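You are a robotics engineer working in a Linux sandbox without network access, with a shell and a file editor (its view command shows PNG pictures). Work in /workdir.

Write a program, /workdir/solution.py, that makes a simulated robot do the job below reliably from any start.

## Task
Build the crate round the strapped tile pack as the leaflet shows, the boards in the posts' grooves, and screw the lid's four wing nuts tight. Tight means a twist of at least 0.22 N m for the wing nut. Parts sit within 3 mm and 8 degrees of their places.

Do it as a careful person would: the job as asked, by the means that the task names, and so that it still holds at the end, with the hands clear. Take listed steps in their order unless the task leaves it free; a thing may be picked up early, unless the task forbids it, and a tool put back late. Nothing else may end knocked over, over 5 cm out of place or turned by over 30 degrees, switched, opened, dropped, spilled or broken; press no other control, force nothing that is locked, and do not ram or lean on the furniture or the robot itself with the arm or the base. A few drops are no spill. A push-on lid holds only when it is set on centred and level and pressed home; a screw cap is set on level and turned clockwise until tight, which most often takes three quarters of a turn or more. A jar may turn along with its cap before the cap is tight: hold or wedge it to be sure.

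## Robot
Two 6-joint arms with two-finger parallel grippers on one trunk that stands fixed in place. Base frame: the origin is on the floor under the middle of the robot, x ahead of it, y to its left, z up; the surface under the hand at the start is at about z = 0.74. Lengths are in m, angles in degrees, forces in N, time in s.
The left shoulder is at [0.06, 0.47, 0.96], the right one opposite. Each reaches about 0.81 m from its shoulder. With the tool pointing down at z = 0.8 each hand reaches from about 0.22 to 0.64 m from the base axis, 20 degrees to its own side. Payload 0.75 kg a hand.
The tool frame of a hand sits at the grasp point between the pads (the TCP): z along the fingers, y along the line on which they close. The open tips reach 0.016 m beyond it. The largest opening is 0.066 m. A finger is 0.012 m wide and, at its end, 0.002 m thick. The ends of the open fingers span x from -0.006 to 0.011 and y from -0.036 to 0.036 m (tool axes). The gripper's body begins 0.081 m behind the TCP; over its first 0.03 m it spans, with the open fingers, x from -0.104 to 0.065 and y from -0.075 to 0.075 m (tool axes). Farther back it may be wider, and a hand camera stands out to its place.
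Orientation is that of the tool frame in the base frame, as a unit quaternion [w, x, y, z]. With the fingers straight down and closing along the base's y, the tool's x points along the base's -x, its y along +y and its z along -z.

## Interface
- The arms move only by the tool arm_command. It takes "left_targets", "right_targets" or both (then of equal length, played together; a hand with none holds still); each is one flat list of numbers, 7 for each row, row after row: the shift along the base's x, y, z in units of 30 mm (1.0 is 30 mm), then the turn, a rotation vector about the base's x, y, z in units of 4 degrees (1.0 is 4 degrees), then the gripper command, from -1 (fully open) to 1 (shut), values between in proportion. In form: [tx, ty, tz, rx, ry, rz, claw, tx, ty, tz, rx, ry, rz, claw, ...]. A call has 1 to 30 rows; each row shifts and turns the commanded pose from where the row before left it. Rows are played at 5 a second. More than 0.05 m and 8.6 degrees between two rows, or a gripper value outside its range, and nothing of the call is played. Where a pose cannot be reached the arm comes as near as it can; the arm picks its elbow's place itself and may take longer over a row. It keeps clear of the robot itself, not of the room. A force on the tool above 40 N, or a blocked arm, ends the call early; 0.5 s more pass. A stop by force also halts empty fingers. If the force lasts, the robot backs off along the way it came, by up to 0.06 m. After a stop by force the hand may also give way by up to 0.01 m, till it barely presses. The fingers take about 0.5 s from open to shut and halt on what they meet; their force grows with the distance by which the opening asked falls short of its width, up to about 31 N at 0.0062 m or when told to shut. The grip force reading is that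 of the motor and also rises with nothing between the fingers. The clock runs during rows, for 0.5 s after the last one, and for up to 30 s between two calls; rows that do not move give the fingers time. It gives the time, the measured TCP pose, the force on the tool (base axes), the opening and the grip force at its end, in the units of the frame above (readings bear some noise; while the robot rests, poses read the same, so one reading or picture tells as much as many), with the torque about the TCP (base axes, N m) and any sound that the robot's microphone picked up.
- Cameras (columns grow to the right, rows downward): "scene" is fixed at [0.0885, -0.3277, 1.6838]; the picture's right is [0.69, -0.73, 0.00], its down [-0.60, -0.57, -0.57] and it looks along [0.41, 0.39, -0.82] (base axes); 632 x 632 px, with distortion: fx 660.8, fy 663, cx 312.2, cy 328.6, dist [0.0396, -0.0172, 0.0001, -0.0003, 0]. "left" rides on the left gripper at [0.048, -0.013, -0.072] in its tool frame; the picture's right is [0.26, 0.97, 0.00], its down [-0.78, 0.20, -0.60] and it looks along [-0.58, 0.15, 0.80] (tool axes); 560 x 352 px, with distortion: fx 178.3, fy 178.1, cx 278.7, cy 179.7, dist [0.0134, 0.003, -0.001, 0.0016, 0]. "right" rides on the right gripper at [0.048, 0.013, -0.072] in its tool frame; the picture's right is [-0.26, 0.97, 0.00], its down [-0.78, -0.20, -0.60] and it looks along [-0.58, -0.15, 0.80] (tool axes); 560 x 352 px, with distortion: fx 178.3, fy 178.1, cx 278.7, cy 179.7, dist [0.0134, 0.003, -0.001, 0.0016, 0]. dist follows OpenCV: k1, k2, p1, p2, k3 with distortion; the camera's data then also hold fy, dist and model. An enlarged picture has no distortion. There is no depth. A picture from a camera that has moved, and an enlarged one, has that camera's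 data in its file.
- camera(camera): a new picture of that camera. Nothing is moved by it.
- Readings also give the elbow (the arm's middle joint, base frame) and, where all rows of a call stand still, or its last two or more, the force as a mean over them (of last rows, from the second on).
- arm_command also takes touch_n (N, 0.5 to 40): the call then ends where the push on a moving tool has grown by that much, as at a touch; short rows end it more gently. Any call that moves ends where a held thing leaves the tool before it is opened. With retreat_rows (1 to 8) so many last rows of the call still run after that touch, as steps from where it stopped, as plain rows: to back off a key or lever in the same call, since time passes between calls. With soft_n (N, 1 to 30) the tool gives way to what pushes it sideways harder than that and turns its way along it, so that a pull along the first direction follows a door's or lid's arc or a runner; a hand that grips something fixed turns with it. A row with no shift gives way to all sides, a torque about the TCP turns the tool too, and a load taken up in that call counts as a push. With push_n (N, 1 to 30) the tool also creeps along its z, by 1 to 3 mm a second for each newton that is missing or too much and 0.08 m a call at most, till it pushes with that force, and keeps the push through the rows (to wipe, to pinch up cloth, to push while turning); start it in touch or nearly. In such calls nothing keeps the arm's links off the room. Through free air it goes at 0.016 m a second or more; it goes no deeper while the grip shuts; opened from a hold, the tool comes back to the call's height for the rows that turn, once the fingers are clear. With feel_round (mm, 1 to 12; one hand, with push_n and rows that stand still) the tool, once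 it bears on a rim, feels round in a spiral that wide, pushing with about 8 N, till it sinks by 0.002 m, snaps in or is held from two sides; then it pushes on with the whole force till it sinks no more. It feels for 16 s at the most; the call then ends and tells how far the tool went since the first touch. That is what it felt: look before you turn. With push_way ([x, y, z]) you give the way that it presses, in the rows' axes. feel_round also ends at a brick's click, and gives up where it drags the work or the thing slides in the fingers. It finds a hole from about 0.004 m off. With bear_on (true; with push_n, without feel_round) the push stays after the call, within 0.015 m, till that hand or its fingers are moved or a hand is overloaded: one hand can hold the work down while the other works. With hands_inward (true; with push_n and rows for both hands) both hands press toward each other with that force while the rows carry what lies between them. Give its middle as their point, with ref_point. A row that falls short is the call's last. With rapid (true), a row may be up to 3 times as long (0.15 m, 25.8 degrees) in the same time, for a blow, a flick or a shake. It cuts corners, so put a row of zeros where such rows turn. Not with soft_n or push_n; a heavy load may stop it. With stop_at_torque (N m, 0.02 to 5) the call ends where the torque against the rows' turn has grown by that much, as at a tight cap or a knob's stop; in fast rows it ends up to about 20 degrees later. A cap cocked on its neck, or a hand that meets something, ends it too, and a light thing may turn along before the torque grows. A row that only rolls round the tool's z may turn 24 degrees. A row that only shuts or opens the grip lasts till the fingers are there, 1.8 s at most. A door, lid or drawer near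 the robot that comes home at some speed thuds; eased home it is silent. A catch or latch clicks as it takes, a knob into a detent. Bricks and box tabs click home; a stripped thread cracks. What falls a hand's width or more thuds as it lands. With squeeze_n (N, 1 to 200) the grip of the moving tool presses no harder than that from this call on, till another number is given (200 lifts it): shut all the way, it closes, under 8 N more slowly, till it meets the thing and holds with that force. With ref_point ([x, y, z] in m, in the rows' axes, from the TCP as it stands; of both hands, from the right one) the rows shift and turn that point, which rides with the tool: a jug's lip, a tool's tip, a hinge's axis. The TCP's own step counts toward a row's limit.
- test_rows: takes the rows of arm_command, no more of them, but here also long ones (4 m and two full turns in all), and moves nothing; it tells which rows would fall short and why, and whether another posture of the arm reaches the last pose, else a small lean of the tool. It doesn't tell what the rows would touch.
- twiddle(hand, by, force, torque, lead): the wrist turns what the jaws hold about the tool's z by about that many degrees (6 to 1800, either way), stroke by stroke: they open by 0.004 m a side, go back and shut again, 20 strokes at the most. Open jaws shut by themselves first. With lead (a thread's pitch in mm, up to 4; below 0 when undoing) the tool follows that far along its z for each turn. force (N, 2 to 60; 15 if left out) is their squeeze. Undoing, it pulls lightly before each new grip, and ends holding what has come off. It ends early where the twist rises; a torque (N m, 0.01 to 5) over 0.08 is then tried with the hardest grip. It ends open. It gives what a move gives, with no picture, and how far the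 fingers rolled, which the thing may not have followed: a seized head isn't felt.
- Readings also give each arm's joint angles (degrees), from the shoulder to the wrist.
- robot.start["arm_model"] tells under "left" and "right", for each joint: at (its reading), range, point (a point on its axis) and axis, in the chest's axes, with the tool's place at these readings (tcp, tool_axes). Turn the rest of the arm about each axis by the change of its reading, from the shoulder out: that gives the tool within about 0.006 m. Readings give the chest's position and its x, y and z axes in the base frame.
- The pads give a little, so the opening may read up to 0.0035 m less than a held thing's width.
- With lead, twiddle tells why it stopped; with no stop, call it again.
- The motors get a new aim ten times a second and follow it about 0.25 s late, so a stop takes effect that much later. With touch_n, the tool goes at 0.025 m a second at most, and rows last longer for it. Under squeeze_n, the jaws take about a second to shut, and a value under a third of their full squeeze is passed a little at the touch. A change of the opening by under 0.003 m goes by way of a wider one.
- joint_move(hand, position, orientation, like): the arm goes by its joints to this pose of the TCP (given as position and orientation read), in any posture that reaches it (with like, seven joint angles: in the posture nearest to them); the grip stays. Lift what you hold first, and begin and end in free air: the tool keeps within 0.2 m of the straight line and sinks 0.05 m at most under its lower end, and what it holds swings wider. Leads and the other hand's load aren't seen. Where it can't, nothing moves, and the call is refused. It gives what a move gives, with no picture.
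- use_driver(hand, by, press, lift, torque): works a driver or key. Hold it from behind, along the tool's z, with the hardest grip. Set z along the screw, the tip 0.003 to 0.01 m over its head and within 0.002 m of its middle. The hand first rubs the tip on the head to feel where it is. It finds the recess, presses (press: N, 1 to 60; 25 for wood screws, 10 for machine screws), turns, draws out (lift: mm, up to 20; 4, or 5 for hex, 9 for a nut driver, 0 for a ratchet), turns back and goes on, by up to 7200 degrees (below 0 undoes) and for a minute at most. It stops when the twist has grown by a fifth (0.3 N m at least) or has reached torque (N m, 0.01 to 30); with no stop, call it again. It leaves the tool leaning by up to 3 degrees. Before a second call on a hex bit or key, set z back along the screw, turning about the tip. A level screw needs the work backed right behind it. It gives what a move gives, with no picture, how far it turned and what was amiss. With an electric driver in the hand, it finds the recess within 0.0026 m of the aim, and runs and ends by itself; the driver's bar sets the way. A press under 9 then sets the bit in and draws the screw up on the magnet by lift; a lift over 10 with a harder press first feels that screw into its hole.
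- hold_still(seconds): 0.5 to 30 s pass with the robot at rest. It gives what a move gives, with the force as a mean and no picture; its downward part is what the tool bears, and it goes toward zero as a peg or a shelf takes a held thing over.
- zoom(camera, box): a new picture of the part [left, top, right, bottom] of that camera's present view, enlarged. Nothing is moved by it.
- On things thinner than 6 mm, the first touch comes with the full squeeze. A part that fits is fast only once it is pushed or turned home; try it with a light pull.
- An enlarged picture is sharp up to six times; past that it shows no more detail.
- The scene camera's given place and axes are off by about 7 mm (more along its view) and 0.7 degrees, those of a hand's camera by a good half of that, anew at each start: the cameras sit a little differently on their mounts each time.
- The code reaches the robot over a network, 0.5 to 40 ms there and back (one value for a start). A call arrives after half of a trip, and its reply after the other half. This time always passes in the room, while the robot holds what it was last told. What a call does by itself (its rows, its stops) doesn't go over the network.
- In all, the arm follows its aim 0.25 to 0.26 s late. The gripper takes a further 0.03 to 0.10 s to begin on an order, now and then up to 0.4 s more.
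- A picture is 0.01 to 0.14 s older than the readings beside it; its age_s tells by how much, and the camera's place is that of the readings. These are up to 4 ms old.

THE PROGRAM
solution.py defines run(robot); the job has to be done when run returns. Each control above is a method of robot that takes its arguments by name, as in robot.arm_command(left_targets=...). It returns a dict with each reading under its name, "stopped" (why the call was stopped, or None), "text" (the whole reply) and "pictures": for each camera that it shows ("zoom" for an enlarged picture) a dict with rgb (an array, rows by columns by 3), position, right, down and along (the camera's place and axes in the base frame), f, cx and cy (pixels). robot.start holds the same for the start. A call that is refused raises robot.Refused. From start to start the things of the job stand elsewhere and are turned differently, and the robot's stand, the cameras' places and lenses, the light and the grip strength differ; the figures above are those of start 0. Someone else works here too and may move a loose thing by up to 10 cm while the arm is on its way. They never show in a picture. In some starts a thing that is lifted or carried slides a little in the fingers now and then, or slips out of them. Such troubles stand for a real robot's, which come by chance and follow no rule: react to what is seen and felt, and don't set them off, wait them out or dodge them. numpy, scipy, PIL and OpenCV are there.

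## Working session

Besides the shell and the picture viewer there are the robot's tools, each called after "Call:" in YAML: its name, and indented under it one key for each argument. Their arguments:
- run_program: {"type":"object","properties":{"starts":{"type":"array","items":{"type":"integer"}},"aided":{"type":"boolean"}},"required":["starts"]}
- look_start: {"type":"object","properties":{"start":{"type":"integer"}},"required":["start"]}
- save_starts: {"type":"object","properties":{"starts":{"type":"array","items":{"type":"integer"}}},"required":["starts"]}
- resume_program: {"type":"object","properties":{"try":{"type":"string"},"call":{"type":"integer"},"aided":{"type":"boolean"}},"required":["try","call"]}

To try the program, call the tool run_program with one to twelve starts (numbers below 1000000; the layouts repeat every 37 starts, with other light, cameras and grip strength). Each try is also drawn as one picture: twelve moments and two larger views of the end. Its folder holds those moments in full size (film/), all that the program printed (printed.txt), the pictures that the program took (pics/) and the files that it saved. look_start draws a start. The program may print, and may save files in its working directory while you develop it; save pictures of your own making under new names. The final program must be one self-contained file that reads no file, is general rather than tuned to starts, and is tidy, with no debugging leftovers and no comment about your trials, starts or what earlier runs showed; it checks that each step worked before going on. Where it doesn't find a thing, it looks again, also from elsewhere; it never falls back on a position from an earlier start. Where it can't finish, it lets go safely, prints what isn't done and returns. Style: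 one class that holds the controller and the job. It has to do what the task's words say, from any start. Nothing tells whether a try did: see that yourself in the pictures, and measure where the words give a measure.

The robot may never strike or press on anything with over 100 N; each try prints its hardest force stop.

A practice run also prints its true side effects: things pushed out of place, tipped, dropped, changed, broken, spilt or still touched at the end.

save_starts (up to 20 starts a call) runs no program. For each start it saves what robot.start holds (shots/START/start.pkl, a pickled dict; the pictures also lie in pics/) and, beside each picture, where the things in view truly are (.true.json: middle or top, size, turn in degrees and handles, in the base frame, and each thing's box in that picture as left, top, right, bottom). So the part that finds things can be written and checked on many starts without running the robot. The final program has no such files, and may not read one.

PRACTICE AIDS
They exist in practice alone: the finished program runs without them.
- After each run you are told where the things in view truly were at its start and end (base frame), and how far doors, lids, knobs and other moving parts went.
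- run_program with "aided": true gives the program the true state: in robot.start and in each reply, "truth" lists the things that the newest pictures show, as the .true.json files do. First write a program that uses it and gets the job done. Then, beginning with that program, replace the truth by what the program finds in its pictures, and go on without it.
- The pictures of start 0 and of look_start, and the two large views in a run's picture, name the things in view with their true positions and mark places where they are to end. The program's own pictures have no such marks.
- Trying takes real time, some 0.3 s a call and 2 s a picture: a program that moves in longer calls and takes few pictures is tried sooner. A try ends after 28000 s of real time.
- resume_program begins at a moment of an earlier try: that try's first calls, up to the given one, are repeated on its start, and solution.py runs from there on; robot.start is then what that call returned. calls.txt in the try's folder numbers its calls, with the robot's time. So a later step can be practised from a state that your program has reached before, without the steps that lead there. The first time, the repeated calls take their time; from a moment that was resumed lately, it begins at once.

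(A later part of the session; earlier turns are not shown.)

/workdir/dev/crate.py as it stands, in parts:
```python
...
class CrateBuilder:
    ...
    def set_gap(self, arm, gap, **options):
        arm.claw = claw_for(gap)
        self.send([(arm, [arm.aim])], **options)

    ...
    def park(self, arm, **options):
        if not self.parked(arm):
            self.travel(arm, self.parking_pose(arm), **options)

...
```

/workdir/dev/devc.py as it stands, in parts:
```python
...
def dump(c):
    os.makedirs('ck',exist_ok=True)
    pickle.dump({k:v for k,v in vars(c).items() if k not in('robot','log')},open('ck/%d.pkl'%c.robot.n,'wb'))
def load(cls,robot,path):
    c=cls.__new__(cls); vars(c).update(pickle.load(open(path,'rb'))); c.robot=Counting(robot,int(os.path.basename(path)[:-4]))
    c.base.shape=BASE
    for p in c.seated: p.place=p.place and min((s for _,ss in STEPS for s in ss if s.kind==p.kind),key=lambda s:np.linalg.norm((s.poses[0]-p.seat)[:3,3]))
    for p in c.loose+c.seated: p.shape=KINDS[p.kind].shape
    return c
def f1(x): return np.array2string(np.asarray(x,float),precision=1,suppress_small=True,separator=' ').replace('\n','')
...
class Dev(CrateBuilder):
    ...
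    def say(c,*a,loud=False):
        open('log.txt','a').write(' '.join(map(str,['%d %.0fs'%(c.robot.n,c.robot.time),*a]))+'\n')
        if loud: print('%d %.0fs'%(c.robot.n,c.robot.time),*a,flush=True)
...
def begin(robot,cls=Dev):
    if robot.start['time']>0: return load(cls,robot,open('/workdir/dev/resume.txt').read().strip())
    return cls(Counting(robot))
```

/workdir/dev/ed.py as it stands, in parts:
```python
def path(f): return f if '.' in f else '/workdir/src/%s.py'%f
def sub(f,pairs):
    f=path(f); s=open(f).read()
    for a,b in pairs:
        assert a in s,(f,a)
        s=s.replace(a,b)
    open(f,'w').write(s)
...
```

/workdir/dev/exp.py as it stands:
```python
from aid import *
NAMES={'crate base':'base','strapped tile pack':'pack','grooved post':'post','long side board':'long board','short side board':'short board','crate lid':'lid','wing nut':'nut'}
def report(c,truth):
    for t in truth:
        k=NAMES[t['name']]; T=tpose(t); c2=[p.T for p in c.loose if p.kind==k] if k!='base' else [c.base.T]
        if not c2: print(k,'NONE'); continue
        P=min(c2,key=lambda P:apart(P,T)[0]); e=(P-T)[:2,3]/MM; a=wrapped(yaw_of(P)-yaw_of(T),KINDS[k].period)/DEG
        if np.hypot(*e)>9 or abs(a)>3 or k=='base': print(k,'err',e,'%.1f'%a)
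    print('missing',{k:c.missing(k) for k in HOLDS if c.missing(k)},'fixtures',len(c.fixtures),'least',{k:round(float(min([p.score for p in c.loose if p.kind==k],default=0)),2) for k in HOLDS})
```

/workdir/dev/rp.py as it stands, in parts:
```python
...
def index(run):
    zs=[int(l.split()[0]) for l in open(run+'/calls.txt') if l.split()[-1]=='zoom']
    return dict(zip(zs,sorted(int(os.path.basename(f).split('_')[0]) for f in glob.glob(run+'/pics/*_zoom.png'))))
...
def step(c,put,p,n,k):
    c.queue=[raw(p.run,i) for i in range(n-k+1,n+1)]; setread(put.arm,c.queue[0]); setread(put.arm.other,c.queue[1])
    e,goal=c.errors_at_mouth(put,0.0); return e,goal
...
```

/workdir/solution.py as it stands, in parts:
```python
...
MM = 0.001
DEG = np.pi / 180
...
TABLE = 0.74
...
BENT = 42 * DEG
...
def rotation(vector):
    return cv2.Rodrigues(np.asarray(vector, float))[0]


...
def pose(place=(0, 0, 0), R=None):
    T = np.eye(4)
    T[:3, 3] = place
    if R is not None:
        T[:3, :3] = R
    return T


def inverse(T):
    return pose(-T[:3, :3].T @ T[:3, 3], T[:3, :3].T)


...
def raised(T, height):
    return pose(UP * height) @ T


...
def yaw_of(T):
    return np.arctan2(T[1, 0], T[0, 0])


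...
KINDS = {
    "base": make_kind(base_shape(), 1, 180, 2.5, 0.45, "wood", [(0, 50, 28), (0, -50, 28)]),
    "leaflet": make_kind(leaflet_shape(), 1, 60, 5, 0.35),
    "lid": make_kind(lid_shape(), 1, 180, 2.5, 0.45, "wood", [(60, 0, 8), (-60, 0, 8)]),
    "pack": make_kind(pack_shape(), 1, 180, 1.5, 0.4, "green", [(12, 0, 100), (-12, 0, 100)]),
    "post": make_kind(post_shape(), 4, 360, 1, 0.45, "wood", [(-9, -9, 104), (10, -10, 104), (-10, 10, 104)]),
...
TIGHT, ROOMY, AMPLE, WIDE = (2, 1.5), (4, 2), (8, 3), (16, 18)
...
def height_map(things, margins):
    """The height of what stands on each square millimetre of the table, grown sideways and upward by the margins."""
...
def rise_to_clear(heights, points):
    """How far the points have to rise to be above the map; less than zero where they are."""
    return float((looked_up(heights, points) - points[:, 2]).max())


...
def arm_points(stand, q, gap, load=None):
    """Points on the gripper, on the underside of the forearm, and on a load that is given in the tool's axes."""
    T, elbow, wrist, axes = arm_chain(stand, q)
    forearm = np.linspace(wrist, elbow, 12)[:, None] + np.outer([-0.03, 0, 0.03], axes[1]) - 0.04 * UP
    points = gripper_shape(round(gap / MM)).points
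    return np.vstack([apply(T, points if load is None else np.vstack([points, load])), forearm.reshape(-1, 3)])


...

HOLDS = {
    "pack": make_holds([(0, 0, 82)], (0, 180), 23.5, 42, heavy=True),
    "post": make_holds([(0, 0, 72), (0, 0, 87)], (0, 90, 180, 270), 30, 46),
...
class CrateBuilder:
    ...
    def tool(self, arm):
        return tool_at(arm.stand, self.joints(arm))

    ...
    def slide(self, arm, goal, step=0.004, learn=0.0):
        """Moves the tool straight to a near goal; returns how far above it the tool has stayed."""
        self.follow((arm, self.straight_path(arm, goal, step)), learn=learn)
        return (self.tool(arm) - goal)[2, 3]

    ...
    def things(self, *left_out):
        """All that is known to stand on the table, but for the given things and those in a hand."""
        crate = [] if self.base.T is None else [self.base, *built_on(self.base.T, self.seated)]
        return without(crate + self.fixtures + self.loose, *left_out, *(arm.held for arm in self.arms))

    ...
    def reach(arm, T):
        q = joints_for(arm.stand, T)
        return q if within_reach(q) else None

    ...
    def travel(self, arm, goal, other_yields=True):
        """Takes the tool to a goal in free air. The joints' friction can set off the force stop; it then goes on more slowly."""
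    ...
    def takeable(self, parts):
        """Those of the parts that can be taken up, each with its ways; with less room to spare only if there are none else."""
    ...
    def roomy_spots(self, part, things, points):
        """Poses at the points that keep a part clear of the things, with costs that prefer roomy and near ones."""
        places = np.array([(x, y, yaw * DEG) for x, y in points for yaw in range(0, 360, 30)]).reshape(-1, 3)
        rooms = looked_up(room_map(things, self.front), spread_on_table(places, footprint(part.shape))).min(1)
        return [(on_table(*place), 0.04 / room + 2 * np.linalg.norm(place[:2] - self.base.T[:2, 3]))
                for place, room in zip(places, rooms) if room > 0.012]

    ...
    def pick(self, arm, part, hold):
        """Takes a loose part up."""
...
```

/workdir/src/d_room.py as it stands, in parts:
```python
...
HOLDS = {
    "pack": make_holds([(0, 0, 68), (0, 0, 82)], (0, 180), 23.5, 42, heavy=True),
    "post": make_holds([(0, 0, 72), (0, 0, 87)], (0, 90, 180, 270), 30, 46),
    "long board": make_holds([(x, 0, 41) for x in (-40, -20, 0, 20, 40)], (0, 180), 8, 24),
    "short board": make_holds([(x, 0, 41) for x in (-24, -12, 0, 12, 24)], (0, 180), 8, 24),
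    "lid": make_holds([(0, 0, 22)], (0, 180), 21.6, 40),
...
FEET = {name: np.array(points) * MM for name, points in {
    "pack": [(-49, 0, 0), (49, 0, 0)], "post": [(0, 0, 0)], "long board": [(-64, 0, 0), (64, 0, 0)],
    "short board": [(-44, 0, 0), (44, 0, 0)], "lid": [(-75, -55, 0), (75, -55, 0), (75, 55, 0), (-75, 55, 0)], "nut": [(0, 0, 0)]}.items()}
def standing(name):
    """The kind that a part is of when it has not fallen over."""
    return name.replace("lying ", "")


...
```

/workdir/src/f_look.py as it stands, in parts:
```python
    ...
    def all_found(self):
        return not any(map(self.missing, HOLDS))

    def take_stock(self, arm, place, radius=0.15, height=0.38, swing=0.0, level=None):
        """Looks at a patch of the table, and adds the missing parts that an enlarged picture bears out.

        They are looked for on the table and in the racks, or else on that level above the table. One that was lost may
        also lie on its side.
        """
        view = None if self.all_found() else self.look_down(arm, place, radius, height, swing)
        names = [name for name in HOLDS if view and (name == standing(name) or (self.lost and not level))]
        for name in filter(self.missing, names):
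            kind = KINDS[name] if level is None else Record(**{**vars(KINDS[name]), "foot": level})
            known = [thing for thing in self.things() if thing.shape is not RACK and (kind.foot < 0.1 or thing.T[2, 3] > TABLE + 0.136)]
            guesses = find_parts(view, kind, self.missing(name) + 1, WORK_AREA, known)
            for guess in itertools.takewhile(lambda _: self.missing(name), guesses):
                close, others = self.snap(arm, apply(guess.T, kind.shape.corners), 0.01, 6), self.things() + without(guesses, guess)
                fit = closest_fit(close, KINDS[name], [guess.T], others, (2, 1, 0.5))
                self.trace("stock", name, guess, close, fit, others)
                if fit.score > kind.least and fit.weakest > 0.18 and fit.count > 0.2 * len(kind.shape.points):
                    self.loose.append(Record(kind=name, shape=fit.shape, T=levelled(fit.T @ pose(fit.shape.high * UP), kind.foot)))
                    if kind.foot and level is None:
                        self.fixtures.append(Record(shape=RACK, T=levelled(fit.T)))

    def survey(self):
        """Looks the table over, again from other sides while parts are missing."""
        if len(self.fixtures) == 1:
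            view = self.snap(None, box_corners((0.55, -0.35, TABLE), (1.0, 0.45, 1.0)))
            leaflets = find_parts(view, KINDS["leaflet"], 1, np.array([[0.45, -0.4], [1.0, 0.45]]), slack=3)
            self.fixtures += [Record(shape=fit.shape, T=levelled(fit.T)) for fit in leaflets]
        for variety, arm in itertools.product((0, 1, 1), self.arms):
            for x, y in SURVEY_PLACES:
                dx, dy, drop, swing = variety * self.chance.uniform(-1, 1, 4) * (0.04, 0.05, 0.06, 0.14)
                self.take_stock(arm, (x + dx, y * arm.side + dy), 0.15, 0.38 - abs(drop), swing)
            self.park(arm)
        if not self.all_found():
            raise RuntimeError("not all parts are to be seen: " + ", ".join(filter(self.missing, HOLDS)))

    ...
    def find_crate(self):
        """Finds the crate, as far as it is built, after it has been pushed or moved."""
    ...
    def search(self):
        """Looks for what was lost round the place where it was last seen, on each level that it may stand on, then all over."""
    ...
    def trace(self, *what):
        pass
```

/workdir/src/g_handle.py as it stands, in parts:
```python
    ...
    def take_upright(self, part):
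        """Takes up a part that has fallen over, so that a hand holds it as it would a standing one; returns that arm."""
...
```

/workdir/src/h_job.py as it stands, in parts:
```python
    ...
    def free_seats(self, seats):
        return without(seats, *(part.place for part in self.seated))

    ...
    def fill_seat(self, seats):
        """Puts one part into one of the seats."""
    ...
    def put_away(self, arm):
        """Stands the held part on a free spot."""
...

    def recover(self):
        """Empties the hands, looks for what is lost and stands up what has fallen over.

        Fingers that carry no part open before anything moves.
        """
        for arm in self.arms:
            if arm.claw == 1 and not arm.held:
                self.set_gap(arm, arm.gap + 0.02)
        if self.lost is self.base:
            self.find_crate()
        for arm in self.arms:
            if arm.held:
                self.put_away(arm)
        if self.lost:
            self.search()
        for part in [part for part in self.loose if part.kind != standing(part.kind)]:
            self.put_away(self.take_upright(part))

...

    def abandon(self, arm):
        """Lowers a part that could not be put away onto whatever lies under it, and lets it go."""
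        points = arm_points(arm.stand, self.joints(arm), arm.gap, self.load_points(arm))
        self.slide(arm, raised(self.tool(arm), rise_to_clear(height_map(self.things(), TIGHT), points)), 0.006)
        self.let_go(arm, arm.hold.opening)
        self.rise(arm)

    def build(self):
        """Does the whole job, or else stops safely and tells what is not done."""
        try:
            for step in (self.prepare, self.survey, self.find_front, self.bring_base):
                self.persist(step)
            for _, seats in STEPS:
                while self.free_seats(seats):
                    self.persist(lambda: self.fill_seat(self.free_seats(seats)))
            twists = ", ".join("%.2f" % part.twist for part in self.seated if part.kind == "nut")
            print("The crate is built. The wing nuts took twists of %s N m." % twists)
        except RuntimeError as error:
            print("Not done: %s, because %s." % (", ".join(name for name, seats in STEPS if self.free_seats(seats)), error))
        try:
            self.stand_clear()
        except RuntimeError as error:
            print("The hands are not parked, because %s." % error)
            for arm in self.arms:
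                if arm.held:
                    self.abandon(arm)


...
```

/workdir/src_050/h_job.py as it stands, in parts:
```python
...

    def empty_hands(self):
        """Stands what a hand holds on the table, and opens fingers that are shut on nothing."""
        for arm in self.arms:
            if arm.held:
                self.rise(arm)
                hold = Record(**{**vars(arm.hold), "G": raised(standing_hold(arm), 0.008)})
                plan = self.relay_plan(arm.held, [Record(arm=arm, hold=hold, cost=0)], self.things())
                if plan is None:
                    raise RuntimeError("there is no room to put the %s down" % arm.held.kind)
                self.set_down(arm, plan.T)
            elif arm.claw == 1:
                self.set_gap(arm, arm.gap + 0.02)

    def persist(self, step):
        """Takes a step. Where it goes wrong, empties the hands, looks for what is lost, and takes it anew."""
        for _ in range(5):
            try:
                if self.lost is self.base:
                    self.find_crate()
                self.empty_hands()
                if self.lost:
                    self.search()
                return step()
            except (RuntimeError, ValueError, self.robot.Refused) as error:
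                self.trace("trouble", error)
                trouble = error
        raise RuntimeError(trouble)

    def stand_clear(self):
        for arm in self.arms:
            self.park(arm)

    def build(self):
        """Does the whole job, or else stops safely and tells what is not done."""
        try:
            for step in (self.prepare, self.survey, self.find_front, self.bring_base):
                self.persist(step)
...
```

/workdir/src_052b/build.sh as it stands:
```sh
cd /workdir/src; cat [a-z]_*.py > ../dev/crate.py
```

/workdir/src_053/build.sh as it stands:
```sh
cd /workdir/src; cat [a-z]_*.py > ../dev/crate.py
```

```bash
cd /workdir; cat src/e_control.py; sed -n 225,245p src/c_vision.py; sed -n 325,355p src/c_vision.py
```

```text
# ---------------------------------------------------------------- the controller and the job

class CrateBuilder:
    """Controls the two arms and builds the crate. Poses are true ones in the base frame, unless named as read.

    A step that goes wrong raises RuntimeError; the job then looks again and takes the step anew.
    """

    def __init__(self, robot):
        self.robot = robot
        self.arms = []
        for hand in HANDS:
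            read = reading_pose(robot.start, hand)
            mount = inverse(read) @ picture_pose(robot.start["pictures"][hand])
            self.arms.append(Record(hand=hand, side=np.sign(SHOULDER[hand][1]), stand=pose(SHOULDER[hand]),
                                    offsets=np.zeros(6), stated_mount=mount, mount=mount, aim=read, aim_known=False,
                                    trim=np.zeros(6), claw=-1.0, held=None, grip=None, hold=None))
        self.arms[0].other, self.arms[1].other = self.arms[::-1]
        self.lenses = robot.start["pictures"]
        self.chance = np.random.default_rng(0)
        self.sightings = []
        self.base = Record(kind="base", shape=BASE, T=None)
        self.front = None
        self.lost = None
        self.slack = None
        self.seated = []
        self.loose = []
        self.mishaps = []
        self.fixtures = [Record(shape=PLATE, T=pose())]
        self.note(robot.start)

    # ------------------------------------------------------------ readings and plain motion

    def note(self, reply):
        """Takes in the readings of a reply."""
        for arm in self.arms:
            arm.read = reading_joints(reply, arm.hand)
            arm.gap = reply[arm.hand + "_finger_gap"]
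            arm.twist = -self.tool(arm)[:3, 2] @ reply[arm.hand + "_ft_torque"]
        return reply

    @staticmethod
    def joints(arm):
        return arm.read + arm.offsets

    def tool(self, arm):
        return tool_at(arm.stand, self.joints(arm))

    def send(self, moves, turn_limit=8.4 * DEG, **options):
        """Plays lists of aims, in read poses, for one or both arms, and returns why the robot stopped, if it did.

        At a stop the robot drops the aims of both arms.
        """
        arms = [arm for arm, _ in moves]
        last, steps = [arm.aim for arm in arms], []
        for k in range(max(len(aims) for _, aims in moves)):
            goals = [aims[min(k, len(aims) - 1)] for _, aims in moves]
            distance, angle = np.max([apart(a, b) for a, b in zip(last, goals)], axis=0)
            parts = int(max(distance / 0.049, angle / turn_limit)) + 1
            steps += [[between(a, b, (i + 1) / parts) for a, b in zip(last, goals)] for i in range(parts)]
            last = goals
        for first in range(0, len(steps), 30):
            targets = {arm.hand + "_targets": [] for arm in arms}
            for step in steps[first:first + 30]:
                for arm, T in zip(arms, step):
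                    turn = rotation_vector(T[:3, :3] @ arm.aim[:3, :3].T)
                    targets[arm.hand + "_targets"] += np.r_[(T - arm.aim)[:3, 3] / 0.03, turn / (4 * DEG), arm.claw].tolist()
                    arm.aim = T
            stopped = self.note(self.robot.arm_command(**targets, **options))["stopped"]
            if stopped:
                self.trace("stopped", stopped)
                for arm in self.arms:
                    arm.aim, arm.aim_known = self.aim_for(arm, self.joints(arm), 0), False
                return stopped
        return None

    @staticmethod
    def aim_for(arm, q, ways):
        """The aim that brings the joints to q when each comes there the given way."""
        sag, play = sag_and_play(q)
        return tool_at(pose(SHOULDER[arm.hand]), q - arm.offsets + arm.trim + sag + ways * play)

    def renew_aim(self, arm):
        """Sets the robot's aim outright, in free air, so that it is known again. Where that is refused, the estimate stays."""
        aim = self.aim_for(arm, self.joints(arm), 0)
        turn = rotation_vector(aim[:3, :3])
        half = np.linalg.norm(turn) / 2
        with contextlib.suppress(self.robot.Refused):
            self.note(self.robot.joint_move(hand=arm.hand, position=aim[:3, 3].tolist(),
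                                            orientation=np.r_[np.cos(half), unit(turn) * np.sin(half)].tolist(),
                                            like=np.insert(arm.read * JOINT_SIGNS[arm.hand] / DEG, 2, 0).tolist()))
            arm.aim, arm.aim_known = aim, True

    def follow(self, *paths, learn=0.5, **options):
        """Moves arms along paths of joint angles, with the aim led ahead against friction."""
        moves = []
        for arm, path in paths:
            path = np.vstack([self.joints(arm), path])
            steps = np.diff(path, axis=0)
            ways = np.sign(steps) * (np.abs(steps).sum(0) > 0.05 * DEG)
            for k in range(1, len(ways)):
                ways[k] = np.where(ways[k] == 0, ways[k - 1], ways[k])
            moves.append((arm, [self.aim_for(arm, q, way) for q, way in zip(path, np.vstack([ways[:1], ways]))]))
        stopped = self.send(moves, **options)
        for arm, path in paths:
            if not stopped and arm.aim_known:
                arm.trim += learn * np.clip(path[-1] - self.joints(arm), -2 * DEG, 2 * DEG)
        return stopped

    def straight_path(self, arm, goal, step=0.025, start=None):
        start = self.tool(arm) if start is None else start
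        distance, angle = apart(start, goal)
        count = int(np.ceil(max(distance / step, angle / (6.5 * DEG), 1e-3)))
        return [joints_for(arm.stand, between(start, goal, (k + 1) / count)) for k in range(count)]

    @staticmethod
    def joint_path(arm, start, goal, step):
        poses = [tool_at(arm.stand, q) for q in np.linspace(start, goal, 9)]
        distance, angle = np.max([apart(a, b) for a, b in zip(poses, poses[1:])], axis=0) * 8
        return list(np.linspace(start, goal, int(np.ceil(max(distance, angle * 0.32, abs(goal - start)[2] * 0.25) / step)) + 1)[1:])

    def slide(self, arm, goal, step=0.004, learn=0.0):
        """Moves the tool straight to a near goal; returns how far above it the tool has stayed."""
        self.follow((arm, self.straight_path(arm, goal, step)), learn=learn)
        return (self.tool(arm) - goal)[2, 3]

    def come_over(self, arm, goal, points=((0, 0, 0),), tolerance=0.6 * MM, tries=10):
        """Comes down on the goal in free air, again and again, until the tool's points are on their plumb lines.

        Each time every joint first backs off through its play, so that it answers to a small correction.
        """
        distance, angle = apart(self.tool(arm), goal)
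        if distance > 0.015 or angle > 2 * DEG:
            self.slide(arm, raised(goal, 0.009), 0.012, 0.8)
        trim, misses = arm.trim.copy(), 0
        for attempt in range(tries):
            stop = raised(goal, 0.003 * (attempt == 0 and distance > 0.008))
            q = joints_for(arm.stand, stop)
            way = q - joints_for(arm.stand, raised(stop, 0.005))
            ways = np.where(np.abs(way) > 0.02 * DEG, np.sign(way), 1)
            way = ways * np.maximum(np.abs(way), 0.12 * DEG)
            cycle = ((1, -1), (1.6, -1.1), (1.6, -1.1), (1.6, 0.8), (0.8, 1), (0, 1))
            stopped = self.send([(arm, [self.aim_for(arm, q - back * way, lead * ways) for back, lead in cycle])])
            errors, allowed = apply(goal, points) - apply(self.tool(arm), points), tolerance * (1 + attempt / tries)
            misses += bool(stopped) or np.abs(errors).max() > 0.012
            if misses > 3:
                arm.trim = trim
                raise RuntimeError("the %s arm has met something" % arm.hand)
            if stopped:
                self.renew_aim(arm)
                continue
            arm.trim += np.clip(q - self.joints(arm), -2 * DEG, 2 * DEG) * max(0.35, 1 / (1 + attempt))
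            self.trace("over", errors, pose_change(inverse(goal) @ self.tool(arm))[3:])
            if np.hypot(*errors.T[:2]).max() < allowed and np.abs(errors[:, 2]).max() < 1.5 * MM + allowed:
                return

    def ease(self, arm, goal):
        """Takes the lead out of the aim of a tool that has come down on its goal, but does not let the tool rise again."""
        self.send([(arm, [self.aim_for(arm, joints_for(arm.stand, goal), 0)])])
        for _ in range(4):
            excess = (self.tool(arm) - goal)[2, 3]
            self.trace("ease", excess)
            if excess < 2 * MM:
                return
            self.send([(arm, [raised(arm.aim, -excess)])])

    def set_gap(self, arm, gap, **options):
        arm.claw = claw_for(gap)
        self.send([(arm, [arm.aim])], **options)

    def roll(self, arm, angle, step=8 * DEG, **options):
        """Turns the tool about its own axis; returns why the robot stopped, if it did."""
        step = step if arm.aim_known else min(step, 8 * DEG)
        angles = np.linspace(0, angle, int(abs(angle) / step) + 2)[1:]
        return self.send([(arm, [arm.aim @ pose(R=turn_z(a)) for a in angles])], 23 * DEG, **options)

    # ------------------------------------------------------------ moving among the things on the table

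    def things(self, *left_out):
        """All that is known to stand on the table, but for the given things and those in a hand."""
        crate = [] if self.base.T is None else [self.base, *built_on(self.base.T, self.seated)]
        return without(crate + self.fixtures + self.loose, *left_out, *(arm.held for arm in self.arms))

    @staticmethod
    def reach(arm, T):
        q = joints_for(arm.stand, T)
        return q if within_reach(q) else None

    @staticmethod
    def load_points(arm):
        return None if arm.held is None else apply(arm.grip, arm.held.shape.points)

    def lifted(self, arm, q, height):
        """Joint angles that have the tool that much higher: straight up while the elbow stays bent, then by the shoulder."""
        T = tool_at(arm.stand, q)
        for straight in np.linspace(height, 0, 7):
            higher = self.reach(arm, raised(T, straight)) if straight else q.copy()
            if higher is not None and (higher[2] > BENT or not straight):
                higher[1] -= (height - straight) / max(np.hypot(*(T - arm.stand)[:2, 3]), 0.2)
                return higher

    def rise(self, arm):
        """Goes straight up until the hand and its load are well above all that stands near, or the other arm is in the way."""
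        start = self.joints(arm)
        height = rise_to_clear(height_map(self.things(), WIDE), arm_points(arm.stand, start, arm.gap, self.load_points(arm)))
        if height > 0:
            path = (self.lifted(arm, start, h) for h in np.linspace(0, height + 0.004, int(height / 0.012) + 3)[1:])
            path = list(itertools.takewhile(lambda q: self.keeps_apart(arm, q), path))
            if path:
                self.follow((arm, path), learn=0)

    def keeps_apart(self, arm, q, least=0.008):
        """Whether the arm with these joint angles has that much room from the other one, or else hardly less than now."""
        others = arm_balls(arm.other.stand, self.joints(arm.other))
        now, then = (room_between(arm_balls(arm.stand, angles), others) for angles in (self.joints(arm), q))
        return then > min(least, now - 0.005)

    def route(self, arm, end, least=0.008):
        """Joint angles by way of which the arm gets past the other arm and over the things, and down to the end; or None."""
        start, load, heights = self.joints(arm), self.load_points(arm), height_map(self.things(), WIDE)
        ends = [(q, arm_points(arm.stand, q, arm.gap, load)) for q in (start, end)]
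        near = apart(tool_at(arm.stand, start), tool_at(arm.stand, end))[0] < 0.06
        for level in [0] * int(near) + list(np.arange(0.86, 1.1, 0.03)):
            rises = [max(0, level - points[:, 2].min(), rise_to_clear(heights, points)) for _, points in ends]
            high = [self.lifted(arm, q, rise) for (q, _), rise in zip(ends, rises)]
            corners = [start, *high, *(self.lifted(arm, end, h) for h in np.arange(rises[1] - 0.04, 0.01, -0.04)), end]
            legs = [self.joint_path(arm, a, b, 0.014) for a, b in zip(corners, corners[1:])]
            if (all(rise_to_clear(heights, arm_points(arm.stand, q, arm.gap, load)) < (-0.02 if level else 0.004) for q in legs[1])
                    and all(self.keeps_apart(arm, q, least) for leg in legs for q in leg)):
                return corners
        return None

    def travel(self, arm, goal, other_yields=True):
        """Takes the tool to a goal in free air. The joints' friction can set off the force stop; it then goes on more slowly."""
        column = swept_balls(arm, [raised(goal, height) for height in (-0.06, 0, 0.06)])
        if other_yields and room_between(column, arm_balls(arm.other.stand, self.joints(arm.other))) < 0.025:
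            self.send_away(arm.other)
        for step in (0.018, 0.014, 0.01, 0.01, 0.01) if burdened(arm) else (0.028 if arm.held else 0.04, 0.018, 0.012):
            self.rise(arm)
            if not arm.aim_known:
                self.renew_aim(arm)
            end = joints_for(arm.stand, goal)
            corners = self.route(arm, end)
            if corners is None and other_yields:
                self.send_away(arm.other)
            for least in (0.008, 0, -0.006, -0.012):
                corners = corners or self.route(arm, end, least)
            if corners is None:
                raise RuntimeError("no free way for the %s arm" % arm.hand)
            legs = [self.joint_path(arm, a, b, step) for a, b in zip(corners, corners[1:])]
            path = [q for leg in legs if leg for q in leg + leg[-1:]]
            if not path or not self.follow((arm, path)):
                return
            if arm.held:
                self.load(arm)
            if end[2] - self.joints(arm)[2] > 10 * DEG:
                self.tuck_in(arm)
        raise RuntimeError("the %s arm was stopped on its way" % arm.hand)

    def tuck_in(self, arm):
        """Bends a stretched arm one joint at a time, since friction in shoulder and elbow at once reads as a great force."""
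        heights = height_map(self.things(), WIDE)
        for change in np.array([(0, -8, 0, 0, 8, 0), (0, 0, 12, 0, -12, 0)]) * DEG:
            if not arm.aim_known:
                self.renew_aim(arm)
            q = self.joints(arm) + change
            points = arm_points(arm.stand, q, arm.gap, self.load_points(arm))
            if within_reach(q) and self.keeps_apart(arm, q) and rise_to_clear(heights, points) < 0.01:
                self.follow((arm, self.joint_path(arm, self.joints(arm), q, 0.012)), learn=0)

    @staticmethod
    def parking_pose(arm):
        return pointing([0.3, 0.5 * arm.side, 1.08], 7 * DEG * arm.side, 0)

    def parked(self, arm):
        return apart(self.tool(arm), self.parking_pose(arm))[0] < 0.05

    def park(self, arm, **options):
        if not self.parked(arm):
            self.travel(arm, self.parking_pose(arm), **options)

    def send_away(self, arm):
        """Parks an arm that is in the other one's way, if need be after the other one."""
        try:
            self.park(arm, other_yields=False)
        except RuntimeError:
            self.park(arm.other, other_yields=False)
            self.park(arm, other_yields=False)
    return Record(shape=shape, number=number, period=period * DEG, cell=cell * MM, least=least, colour=colour,
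                  spots=np.array(spots, float).reshape(-1, 3) * MM, foot=foot * MM, heading=heading)


KINDS = {
    "base": make_kind(base_shape(), 1, 180, 2.5, 0.45, "wood", [(0, 50, 28), (0, -50, 28)]),
    "leaflet": make_kind(leaflet_shape(), 1, 60, 5, 0.35),
    "lid": make_kind(lid_shape(), 1, 180, 2.5, 0.45, "wood", [(60, 0, 8), (-60, 0, 8)]),
    "pack": make_kind(pack_shape(), 1, 180, 1.5, 0.4, "green", [(12, 0, 100), (-12, 0, 100)]),
    "post": make_kind(post_shape(), 4, 360, 1, 0.45, "wood", [(-9, -9, 104), (10, -10, 104), (-10, 10, 104)]),
    "long board": make_kind(block_shape(132, 8, 52), 4, 180, 1.3, 0.33, "wood", [(x, 0, 52) for x in (-58, -20, 20, 58)], 8),
    "short board": make_kind(block_shape(92, 8, 52), 4, 180, 1.3, 0.33, "wood", [(x, 0, 52) for x in (-38, 0, 38)], 8),
    "nut": make_kind(nut_shape(), 4, 180, 0.9, 0.3, "grey", [(0, 0, 8.5), (0, 6, 8.5), (0, -6, 8.5)]),
    "lying post": make_kind(block_shape(104, 30, 30, 0.3), 4, 180, 1.5, 0.4, "wood", [(x, 10, 30) for x in (-40, 0, 40)]),
    "lying long board": make_kind(block_shape(132, 52, 8), 4, 180, 1.5, 0.35, "wood", [(x, 0, 8) for x in (-55, 0, 55)]),
    "lying short board": make_kind(block_shape(92, 52, 8), 4, 180, 1.5, 0.35, "wood", [(x, 0, 8) for x in (-35, 0, 35)]),
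}
BASE, RACK, PLATE, NOTCHES = KINDS["base"].shape, rack_shape(), plate_shape(), notches_shape()
CRATE = make_shape(prism(rectangle(-100, 100, -80, 80), 0, 170), [solid(-100, 100, -80, 80, 0, 170)], 10)


            return True
    return False


def find_parts(view, kind, number, area, known=(), slack=1.0):
    """Up to that many places, apart from the known things, where a part of the kind may stand; the likeliest first.

    slack widens the heights and tilts allowed, for cameras whose poses are less sure.
    """
    spread, grain = spread_of(8, 1.5 * slack, 0.4 * slack, 8), kind.cell / MM
    fits = [fit_shape([view], kind.shape, T, spread, (3 * grain * slack, 3 * grain, 2 * grain, grain, 0.6), known)
            for T in likely_poses(view, kind, area, known, number + 3)]
    chosen, size = [], len(kind.shape.points)
    for fit in sorted(fits, key=lambda fit: -fit.score * fit.count / (fit.count + 0.1 * size)):
        if (fit.score > 0.7 * kind.least and fit.count > min(0.15 * size, 150)
                and not any(overlapping(fit, other) for other in [*known, *chosen])):
            chosen.append(fit)
    return chosen[:number]


def closest_fit(view, kind, starts, others, reaches):
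    """The fit of a part that stands at about one of the poses. A board may lean in its rack, a post be turned by quarter turns."""
    if kind.foot:
        hinges = (pose(), pose(UP * kind.shape.high[2]))
        starts = starts + [starts[0] @ H @ pose(R=rotation([lean * DEG, 0, 0])) @ inverse(H) for H in hinges for lean in (-9, 9)]
    fit = best_fit([view], kind.shape, starts, spread_of(4, 1, 0.5, 4), reaches, others)
    if kind is KINDS["post"]:
        turns = [fit.T @ pose(R=turn_z(k * np.pi / 2)) for k in range(4)]
        T = max(turns, key=lambda T: fit_shape([view], NOTCHES, T, spread_of(0.2, 0.2, 0.1, 0.3), (0.6,), others).score)
        fit = fit_shape([view], kind.shape, T, spread_of(2, 1, 0.5, 2), reaches[-2:], others)
    return fit
```

```bash
cd /workdir/dev; cat ed.py | head -30; cat mk.py; cat short.py
python3 - <<'E'
from ed import *
s=open('/workdir/src/h_job.py').read()
a=s.index('    def recover(self):'); b=s.index('    def abandon(self, arm):')
s=s[:a]+'''    def empty_hands(self):
        """Stands held parts on free spots. Fingers that carry no part open before anything moves."""
        for arm in self.arms:
            if arm.claw == 1 and not arm.held:
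                self.set_gap(arm, arm.gap + 0.02)
        if self.lost is self.base:
            self.find_crate()
        for arm in self.arms:
            if arm.held:
                self.put_away(arm)

    def recover(self):
        """Empties the hands, looks for what is lost and stands up what has fallen over."""
        self.empty_hands()
        if self.lost:
            self.search()
        for part in [part for part in self.loose if part.kind != standing(part.kind)]:
            self.put_away(self.take_upright(part))

    def persist(self, step, first):
        """Takes a step after a first one that sets things right. Where either goes wrong, takes both anew."""
        for _ in range(5):
            try:
                first()
                return step()
            except (RuntimeError, ValueError, IndexError, cv2.error, self.robot.Refused) as error:
                self.trace("trouble", error)
                print("A step is broken off, because %s." % error)
                trouble = error
        raise RuntimeError(trouble)

    def stand_clear(self):
        for arm in self.arms:
            self.park(arm)

'''+s[b:]
s=s.replace("                self.persist(step)\n","                self.persist(step, self.recover)\n")
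s=s.replace("self.persist(lambda: self.fill_seat(self.free_seats(seats)))","self.persist(lambda: self.fill_seat(self.free_seats(seats)), self.recover)")
s=s.replace("        try:\n            self.stand_clear()\n","        self.lost = None\n        try:\n            self.persist(self.stand_clear, self.empty_hands)\n")
open('/workdir/src/h_job.py','w').write(s)
s=open('/workdir/src/f_look.py').read()
s=s.replace('''", ".join(filter(self.missing, HOLDS)))''','''", ".join(filter(self.missing, FEET)))''')
s=s.replace("return not any(map(self.missing, HOLDS))","return not any(map(self.missing, FEET))")
open('/workdir/src/f_look.py','w').write(s)
E
sh /workdir/src/build.sh; tail -32 /workdir/src/h_job.py
```

```text
def path(f): return f if '.' in f else '/workdir/src/%s.py'%f
def sub(f,pairs):
    f=path(f); s=open(f).read()
    for a,b in pairs:
        assert a in s,(f,a)
        s=s.replace(a,b)
    open(f,'w').write(s)
def cut(f,a,b,new):
    f=path(f); s=open(f).read(); i=s.index(a); j=len(s) if b is None else s.index(b,i)
    open(f,'w').write(s[:i]+new+s[j:])
"""mk.py [runfile]: solution.py = crate.py + logging subclass + run, in one file"""
import re,sys,subprocess
subprocess.run(['sh','/workdir/src/build.sh'])
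def body(f): return ''.join(l for l in open('/workdir/dev/'+f) if not re.match(r'from (crate|aid|exp|devc) import|import sys; sys.path',l))
crate=open('/workdir/dev/crate.py').read()
crate=crate[:crate.index('def run(robot):')]
open('/workdir/solution.py','w').write(crate+body('aid.py')+body('exp.py')+body('devc.py')+body(sys.argv[1] if len(sys.argv)>1 else 'whole.py'))
import sys; sys.path.insert(0,'/workdir/dev')
from devc import *
def run(robot):
    c=begin(robot); t=time.process_time(); c.keep=True
    if len(STEPS)==6: del STEPS[2:4]
    try: c.build()
    finally:
        dump(c); c.say('seated',len(c.seated),'cpu %.0f'%(time.process_time()-t),loud=True)

    def abandon(self, arm):
        """Lowers a part that could not be put away onto whatever lies under it, and lets it go."""
        points = arm_points(arm.stand, self.joints(arm), arm.gap, self.load_points(arm))
        self.slide(arm, raised(self.tool(arm), rise_to_clear(height_map(self.things(), TIGHT), points)), 0.006)
        self.let_go(arm, arm.hold.opening)
        self.rise(arm)

    def build(self):
        """Does the whole job, or else stops safely and tells what is not done."""
        try:
            for step in (self.prepare, self.survey, self.find_front, self.bring_base):
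                self.persist(step, self.recover)
            for _, seats in STEPS:
                while self.free_seats(seats):
                    self.persist(lambda: self.fill_seat(self.free_seats(seats)), self.recover)
            twists = ", ".join("%.2f" % part.twist for part in self.seated if part.kind == "nut")
            print("The crate is built. The wing nuts took twists of %s N m." % twists)
        except RuntimeError as error:
            print("Not done: %s, because %s." % (", ".join(name for name, seats in STEPS if self.free_seats(seats)), error))
        self.lost = None
        try:
            self.persist(self.stand_clear, self.empty_hands)
        except RuntimeError as error:
            print("The hands are not parked, because %s." % error)
            for arm in self.arms:
                if arm.held:
                    self.abandon(arm)


def run(robot):
    CrateBuilder(robot).build()
```

```bash
cd /workdir/dev; python3 - <<'E'
from ed import *
sub('f_look',[('filter(self.missing, FEET)','filter(self.missing, PARTS)'),('map(self.missing, FEET)','map(self.missing, PARTS)'),
 ('if view and (name == standing(name) or (self.lost and not level))','if view and (name in PARTS or (self.lost and not level))')])
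sub('h_job',[('if part.kind != standing(part.kind)]','if part.kind not in PARTS]')])
sub('d_room',[('HOLDS = {\n    "pack"','PARTS = ("pack", "post", "long board", "short board", "lid", "nut")\nHOLDS = {\n    "pack"')])
E
cat > drop.py <<'E'
import sys; sys.path.insert(0,'/workdir/dev')
from devc import *
def let_fall(c,kind):
    part,ways=c.takeable([p for p in c.loose if p.kind==kind])[0]
    take=ways[0]; arm=take.arm
    c.pick(arm,part,take.hold)
    big=Record(shape=KINDS['lid'].shape if c.roomy else part.shape,kind=kind)
    spots=sorted(c.roomy_spots(big,c.things(),itertools.product(np.arange(c.front+0.05,0.6,0.025),np.arange(-0.45,0.5,0.025))),key=lambda s:s[1])
    if not spots: spots=sorted(c.roomy_spots(part,c.things(),itertools.product(np.arange(c.front+0.05,0.6,0.025),np.arange(-0.45,0.5,0.025))),key=lambda s:s[1])
    for T,cost in spots:
        goal=raised(T,0.03)@pose(R=rotation([(22 if 'board' in kind else 25)*DEG,0,0]))@inverse(arm.grip)
        q=c.reach(arm,goal)
        if q is not None and q[2]>BENT and rise_to_clear(height_map(c.things(),ROOMY),arm_points(arm.stand,q,0.066))<0: break
    c.travel(arm,goal)
    c.say('DROP',kind,f1(T[:2,3]/MM),loud=True)
    c.set_gap(arm,0.066); c.slide(arm,raised(c.tool(arm),0.05),0.008); c.set_gap(arm,0)
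    try: c.load(arm)
    except RuntimeError as e: c.say(e)
def tell(c):
    for p in c.loose:
        if p.T[2,3]<TABLE+0.004 and p.kind not in('nut','lid','pack'): c.say('   have',p.kind,f1([*p.T[:2,3]/MM,yaw_of(p.T)/DEG]))
def run(robot):
    c=begin(robot); t=time.process_time(); c.roomy=True
    try:
        for step in (c.prepare,c.survey,c.find_front,c.bring_base): c.persist(step,c.recover)
        for kind in ('short board','long board','post'):
            try:
                let_fall(c,kind); dump(c)
                c.persist(lambda:None,c.recover); c.say('RECOVERED',kind,loud=True); tell(c)
            except RuntimeError as e:
                c.say('FAILED',kind,e,loud=True); c.lost=None
                c.loose=[p for p in c.loose if p.kind in PARTS]
                break
        c.persist(c.stand_clear,c.empty_hands)
    finally:
        dump(c); c.say('cpu %.0f'%(time.process_time()-t),loud=True)
E
python3 mk.py drop.py; python3 -c "import ast;ast.parse(open('/workdir/solution.py').read())"; cat dry3.py | head -60
```

```text
"""dry runs on surveyed layouts (seed<74) and on recombined ones: python3 dry3.py seeds..."""
from dry2 import *
DB=pickle.load(open('/workdir/dev/laydb.pkl','rb'))
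POOL={k:[(x*MM,y*MM) for parts,f in DB.values() for n,x,y,a in parts if n==k] for k in HOLDS}
def gap(c,p): return looked_up(room_map(without(c.things(p),c.fixtures[0]),0),spread_on_table(np.array([*p.T[:2,3],yaw_of(p.T)]),footprint(p.shape,0.005))).min()
def real(s):
    c=make(s); parts,c.front=DB[s]; c.loose=[]; c.fixtures=c.fixtures[:1]
    for n,x,y,a in parts:
        T=on_table(x*MM,y*MM,a*DEG); c.loose.append(Record(kind=n,shape=KINDS[n].shape,T=raised(T,KINDS[n].foot)))
        if KINDS[n].foot: c.fixtures.append(Record(shape=RACK,T=T))
    return c
def layout3(s,rng):
    keys=sorted(DB); c=real(keys[s%len(keys)])
    if s>=70:
        shift=pose(np.r_[rng.uniform(-0.03,0.03),rng.uniform(-0.04,0.04),0]); shift[0,3]=max(shift[0,3],0.184-c.front); c.front+=shift[0,3]
        for t in [c.base,*c.loose,*c.fixtures[1:]]: t.T=shift@t.T
        c.loose=[p for p in c.loose if 'board' in p.kind or p.kind=='pack' and np.hypot(*(p.T[:2,3]-SHOULDER['left'][:2]))<0.62 or p.kind=='lid' and rng.random()<0.5]
        T=c.base.T
        for _ in range(20):
            c.base.T=T@pose(R=turn_z(rng.uniform(0,7)))
            if gap(c,c.base)>0.02 and apply(c.base.T,BASE.corners)[:,0].min()>c.front+0.01: break
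        else: c.base.T=T
        for k in ('pack','lid','post','nut'):
            for _ in range(400):
                if not c.missing(k): break
                xy=np.array(POOL[k][rng.integers(len(POOL[k]))])+rng.normal(0,0.02,2); p=Record(kind=k,shape=KINDS[k].shape,T=on_table(*xy,rng.uniform(0,7)))
                if min(np.hypot(*(xy-h[:2])) for h in SHOULDER.values())<{'pack':0.62,'lid':0.66}.get(k,0.712) and xy[0]>c.front+0.019+0.07*(k in('lid','pack')) and gap(c,p)>0.022: c.loose.append(p)
    return c
def one(s):
    rng=np.random.default_rng(s); c=layout3(s,rng); c.__class__=Dry2; c.out=[]; c.minq=99; c.minroom=1; c.rng=rng
    if not c.all_found(): return '%d n18 incomplete'%s
    kind=rng.choice(['nut','nut','lid','lid','pack','post']); c.victim=rng.choice([p for p in c.loose if p.kind==kind]) if s>=35 and rng.random()<0.6 else None
    t=time.time(); c.build(); tr=[o for o in c.out if 'TROUBLE' in o and 'moved' not in o]
    short='%d n%d minq %.0f room %.0f %.0fs relays %d'%(s,len(c.seated),c.minq,c.minroom/MM,time.time()-t,sum(o[:2]=='r:' for o in c.out))
    if len(c.seated)<18: pickle.dump({k:v for k,v in vars(c).items() if k!='robot'},open('/tmp/fail%d.pkl'%s,'wb'))
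    return short+(' '+' '.join(dict.fromkeys(o for o in c.out if 'moved' not in o))[-200:] if tr or os.environ.get('V') else '')
if __name__=='__main__':
    if sys.argv[1]=='gaps':
        G={}
        for s in sorted(DB):
            c=real(s)
            for p in c.loose+[c.base]:
                if 'board' not in p.kind: G.setdefault(p.kind,[]).append(gap(c,p)/MM)
        for k,v in G.items(): print(k,np.sort(v)[[0,1,2,5,10]].round())
        sys.exit()
    import multiprocessing as mp
    with mp.Pool(2) as p:
        for o in p.imap_unordered(one,map(int,sys.argv[1:])): print(o,flush=True)
```

Call:
run_program:
  starts: [2,5]

```text
start 2: the program ran to its end; ended at 1375 s after 1313 calls; force stops 1, the hardest at 40 N; side effects: none; picture: runs/054_start2/film.png
truly, at the start (base frame, m): crate base middle [0.513, 0.061, 0.815], turned 171.0 degrees; strapped tile pack middle [0.555, 0.365, 0.79], turned 17.0 degrees; grooved post middle [0.353, 0.069, 0.792], turned 60.0 degrees; grooved post middle [0.429, 0.456, 0.792], turned -100.0 degrees; grooved post middle [0.275, 0.117, 0.792], turned -154.0 degrees; grooved post middle [0.403, 0.276, 0.792], turned -116.0 degrees; long side board middle [0.464, 0.244, 0.774], turned -93.0 degrees; long side board middle [0.504, 0.242, 0.774], turned -93.0 degrees; long side board middle [0.544, 0.24, 0.774], turned -93.0 degrees; long side board middle [0.584, 0.238, 0.774], turned -93.0 degrees; short side board middle [0.34, -0.269, 0.774], turned 7.0 degrees; short side board middle [0.336, -0.229, 0.774], turned 7.0 degrees; short side board middle [0.331, -0.189, 0.774], turned 7.0 degrees; short side board middle [0.326, -0.15, 0.774], turned 7.0 degrees; crate lid middle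 [0.483, -0.151, 0.756], turned 94.0 degrees; wing nut middle [0.254, -0.203, 0.75], turned 103.0 degrees
truly, at the end (base frame, m): crate base middle [0.302, 0.054, 0.815], turned -104.0 degrees; strapped tile pack middle [0.555, 0.365, 0.79], turned 17.0 degrees; grooved post middle [0.33, 0.375, 0.792], turned -120.0 degrees; grooved post middle [0.429, 0.456, 0.792], turned -100.0 degrees; grooved post middle [0.307, 0.275, 0.792], turned 91.0 degrees; grooved post middle [0.403, 0.276, 0.792], turned -116.0 degrees; long side board middle [0.418, -0.07, 0.752], turned 71.0 degrees; long side board middle [0.503, 0.242, 0.774], turned -93.0 degrees; long side board middle [0.543, 0.24, 0.774], turned -93.0 degrees; long side board middle [0.583, 0.238, 0.774], turned -93.0 degrees; short side board middle [0.56, 0.051, 0.766], turned -30.0 degrees; short side board middle [0.336, -0.229, 0.774], turned 7.0 degrees; short side board middle [0.331, -0.189, 0.774], turned 7.0 degrees; short side board middle [0.326, -0.15, 0.774], turned 6.0 degrees; crate lid middle [0.483, -0.151, 0.756], turned 94.0 degrees; wing nut middle [0.254, -0.203, 0.75], turned 103.0 degrees
210 274s DROP short board [ 553. -450.]
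249 336s RECOVERED short board
263 366s DROP long board [ 503. -400.]
474 576s TROUBLE not all parts are to be seen: long board ['recover', 'search', 'survey']
A step is broken off, because not all parts are to be seen: long board.
680 769s TROUBLE not all parts are to be seen: long board ['recover', 'search', 'survey']
A step is broken off, because not all parts are to be seen: long board.
895 974s TROUBLE not all parts are to be seen: long board ['recover', 'search', 'survey']
A step is broken off, because not all parts are to be seen: long board.
1105 1170s TROUBLE not all parts are to be seen: long board ['recover', 'search', 'survey']
A step is broken off, because not all parts are to be seen: long board.
1313 1375s TROUBLE not all parts are to be seen: long board ['recover', 'search', 'survey']
A step is broken off, because not all parts are to be seen: long board.
1313 1375s FAILED long board not all parts are to be seen: long board
1313 1375s cpu 195

start 5: the program ran to its end; ended at 508 s after 359 calls; force stops 0; side effects: none; picture: runs/054_start5/film.png
truly, at the start (base frame, m): crate base middle [0.542, -0.078, 0.815], turned 87.0 degrees; strapped tile pack middle [0.66, 0.384, 0.79], turned 18.0 degrees; grooved post middle [0.401, 0.39, 0.792], turned -70.0 degrees; grooved post middle [0.388, 0.229, 0.792], turned -179.0 degrees; grooved post middle [0.415, 0.027, 0.792], turned -157.0 degrees; grooved post middle [0.423, 0.176, 0.792], turned -61.0 degrees; long side board middle [0.555, 0.248, 0.774], turned -88.0 degrees; long side board middle [0.595, 0.249, 0.774], turned -88.0 degrees; long side board middle [0.635, 0.251, 0.774], turned -88.0 degrees; long side board middle [0.675, 0.252, 0.774], turned -88.0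 degrees; short side board middle [0.353, -0.322, 0.774], turned 0.0 degrees; short side board middle [0.353, -0.282, 0.774], turned 0.0 degrees; short side board middle [0.353, -0.242, 0.774], turned 0.0 degrees; short side board middle [0.353, -0.202, 0.774], turned 0.0 degrees; crate lid middle [0.597, -0.293, 0.756], turned -178.0 degrees; wing nut middle [0.405, -0.035, 0.75], turned 52.0 degrees
truly, at the end (base frame, m): crate base middle [0.353, 0.001, 0.815], turned 92.0 degrees; strapped tile pack middle [0.66, 0.384, 0.79], turned 18.0 degrees; grooved post middle [0.401, 0.39, 0.792], turned -70.0 degrees; grooved post middle [0.388, 0.229, 0.792], turned -179.0 degrees; grooved post middle [0.458, 0.302, 0.792], turned -119.0 degrees; grooved post middle [0.423, 0.176, 0.792], turned -61.0 degrees; long side board middle [0.464, -0.024, 0.744], turned -87.0 degrees; long side board middle [0.595, 0.249, 0.774], turned -88.0 degrees; long side board middle [0.635, 0.251, 0.774], turned -88.0 degrees; long side board middle [0.675, 0.252, 0.774], turned -88.0 degrees; short side board middle [0.353, -0.322, 0.774], turned 0.0 degrees; short side board middle [0.353, -0.282, 0.774], turned 0.0 degrees; short side board middle [0.353, -0.242, 0.774], turned 0.0 degrees; short side board middle [0.558, 0.055, 0.766], turned -59.0 degrees; crate lid middle [0.597, -0.293, 0.756], turned -178.0 degrees; wing nut middle [0.765, -0.402, 0.75], turned -159.0 degrees
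233 288s TROUBLE the nut is not where it was ['bring_base', 'relay', 'pick', 'grasp', 'refit', 'lose']
A step is broken off, because the nut is not where it was.
293 388s DROP short board [565. -75.]
335 456s RECOVERED short board
349 485s DROP long board [ 540. -100.]
358 502s TROUBLE the lying long board is out of reach ['recover', 'take_upright']
A step is broken off, because the lying long board is out of reach.
358 502s TROUBLE the lying long board is out of reach ['recover', 'take_upright']
A step is broken off, because the lying long board is out of reach.
358 502s TROUBLE the lying long board is out of reach ['recover', 'take_upright']
A step is broken off, because the lying long board is out of reach.
358 502s TROUBLE the lying long board is out of reach ['recover', 'take_upright']
A step is broken off, because the lying long board is out of reach.
358 502s TROUBLE the lying long board is out of reach ['recover', 'take_upright']
A step is broken off, because the lying long board is out of reach.
358 502s FAILED long board the lying long board is out of reach
359 508s cpu 51
```

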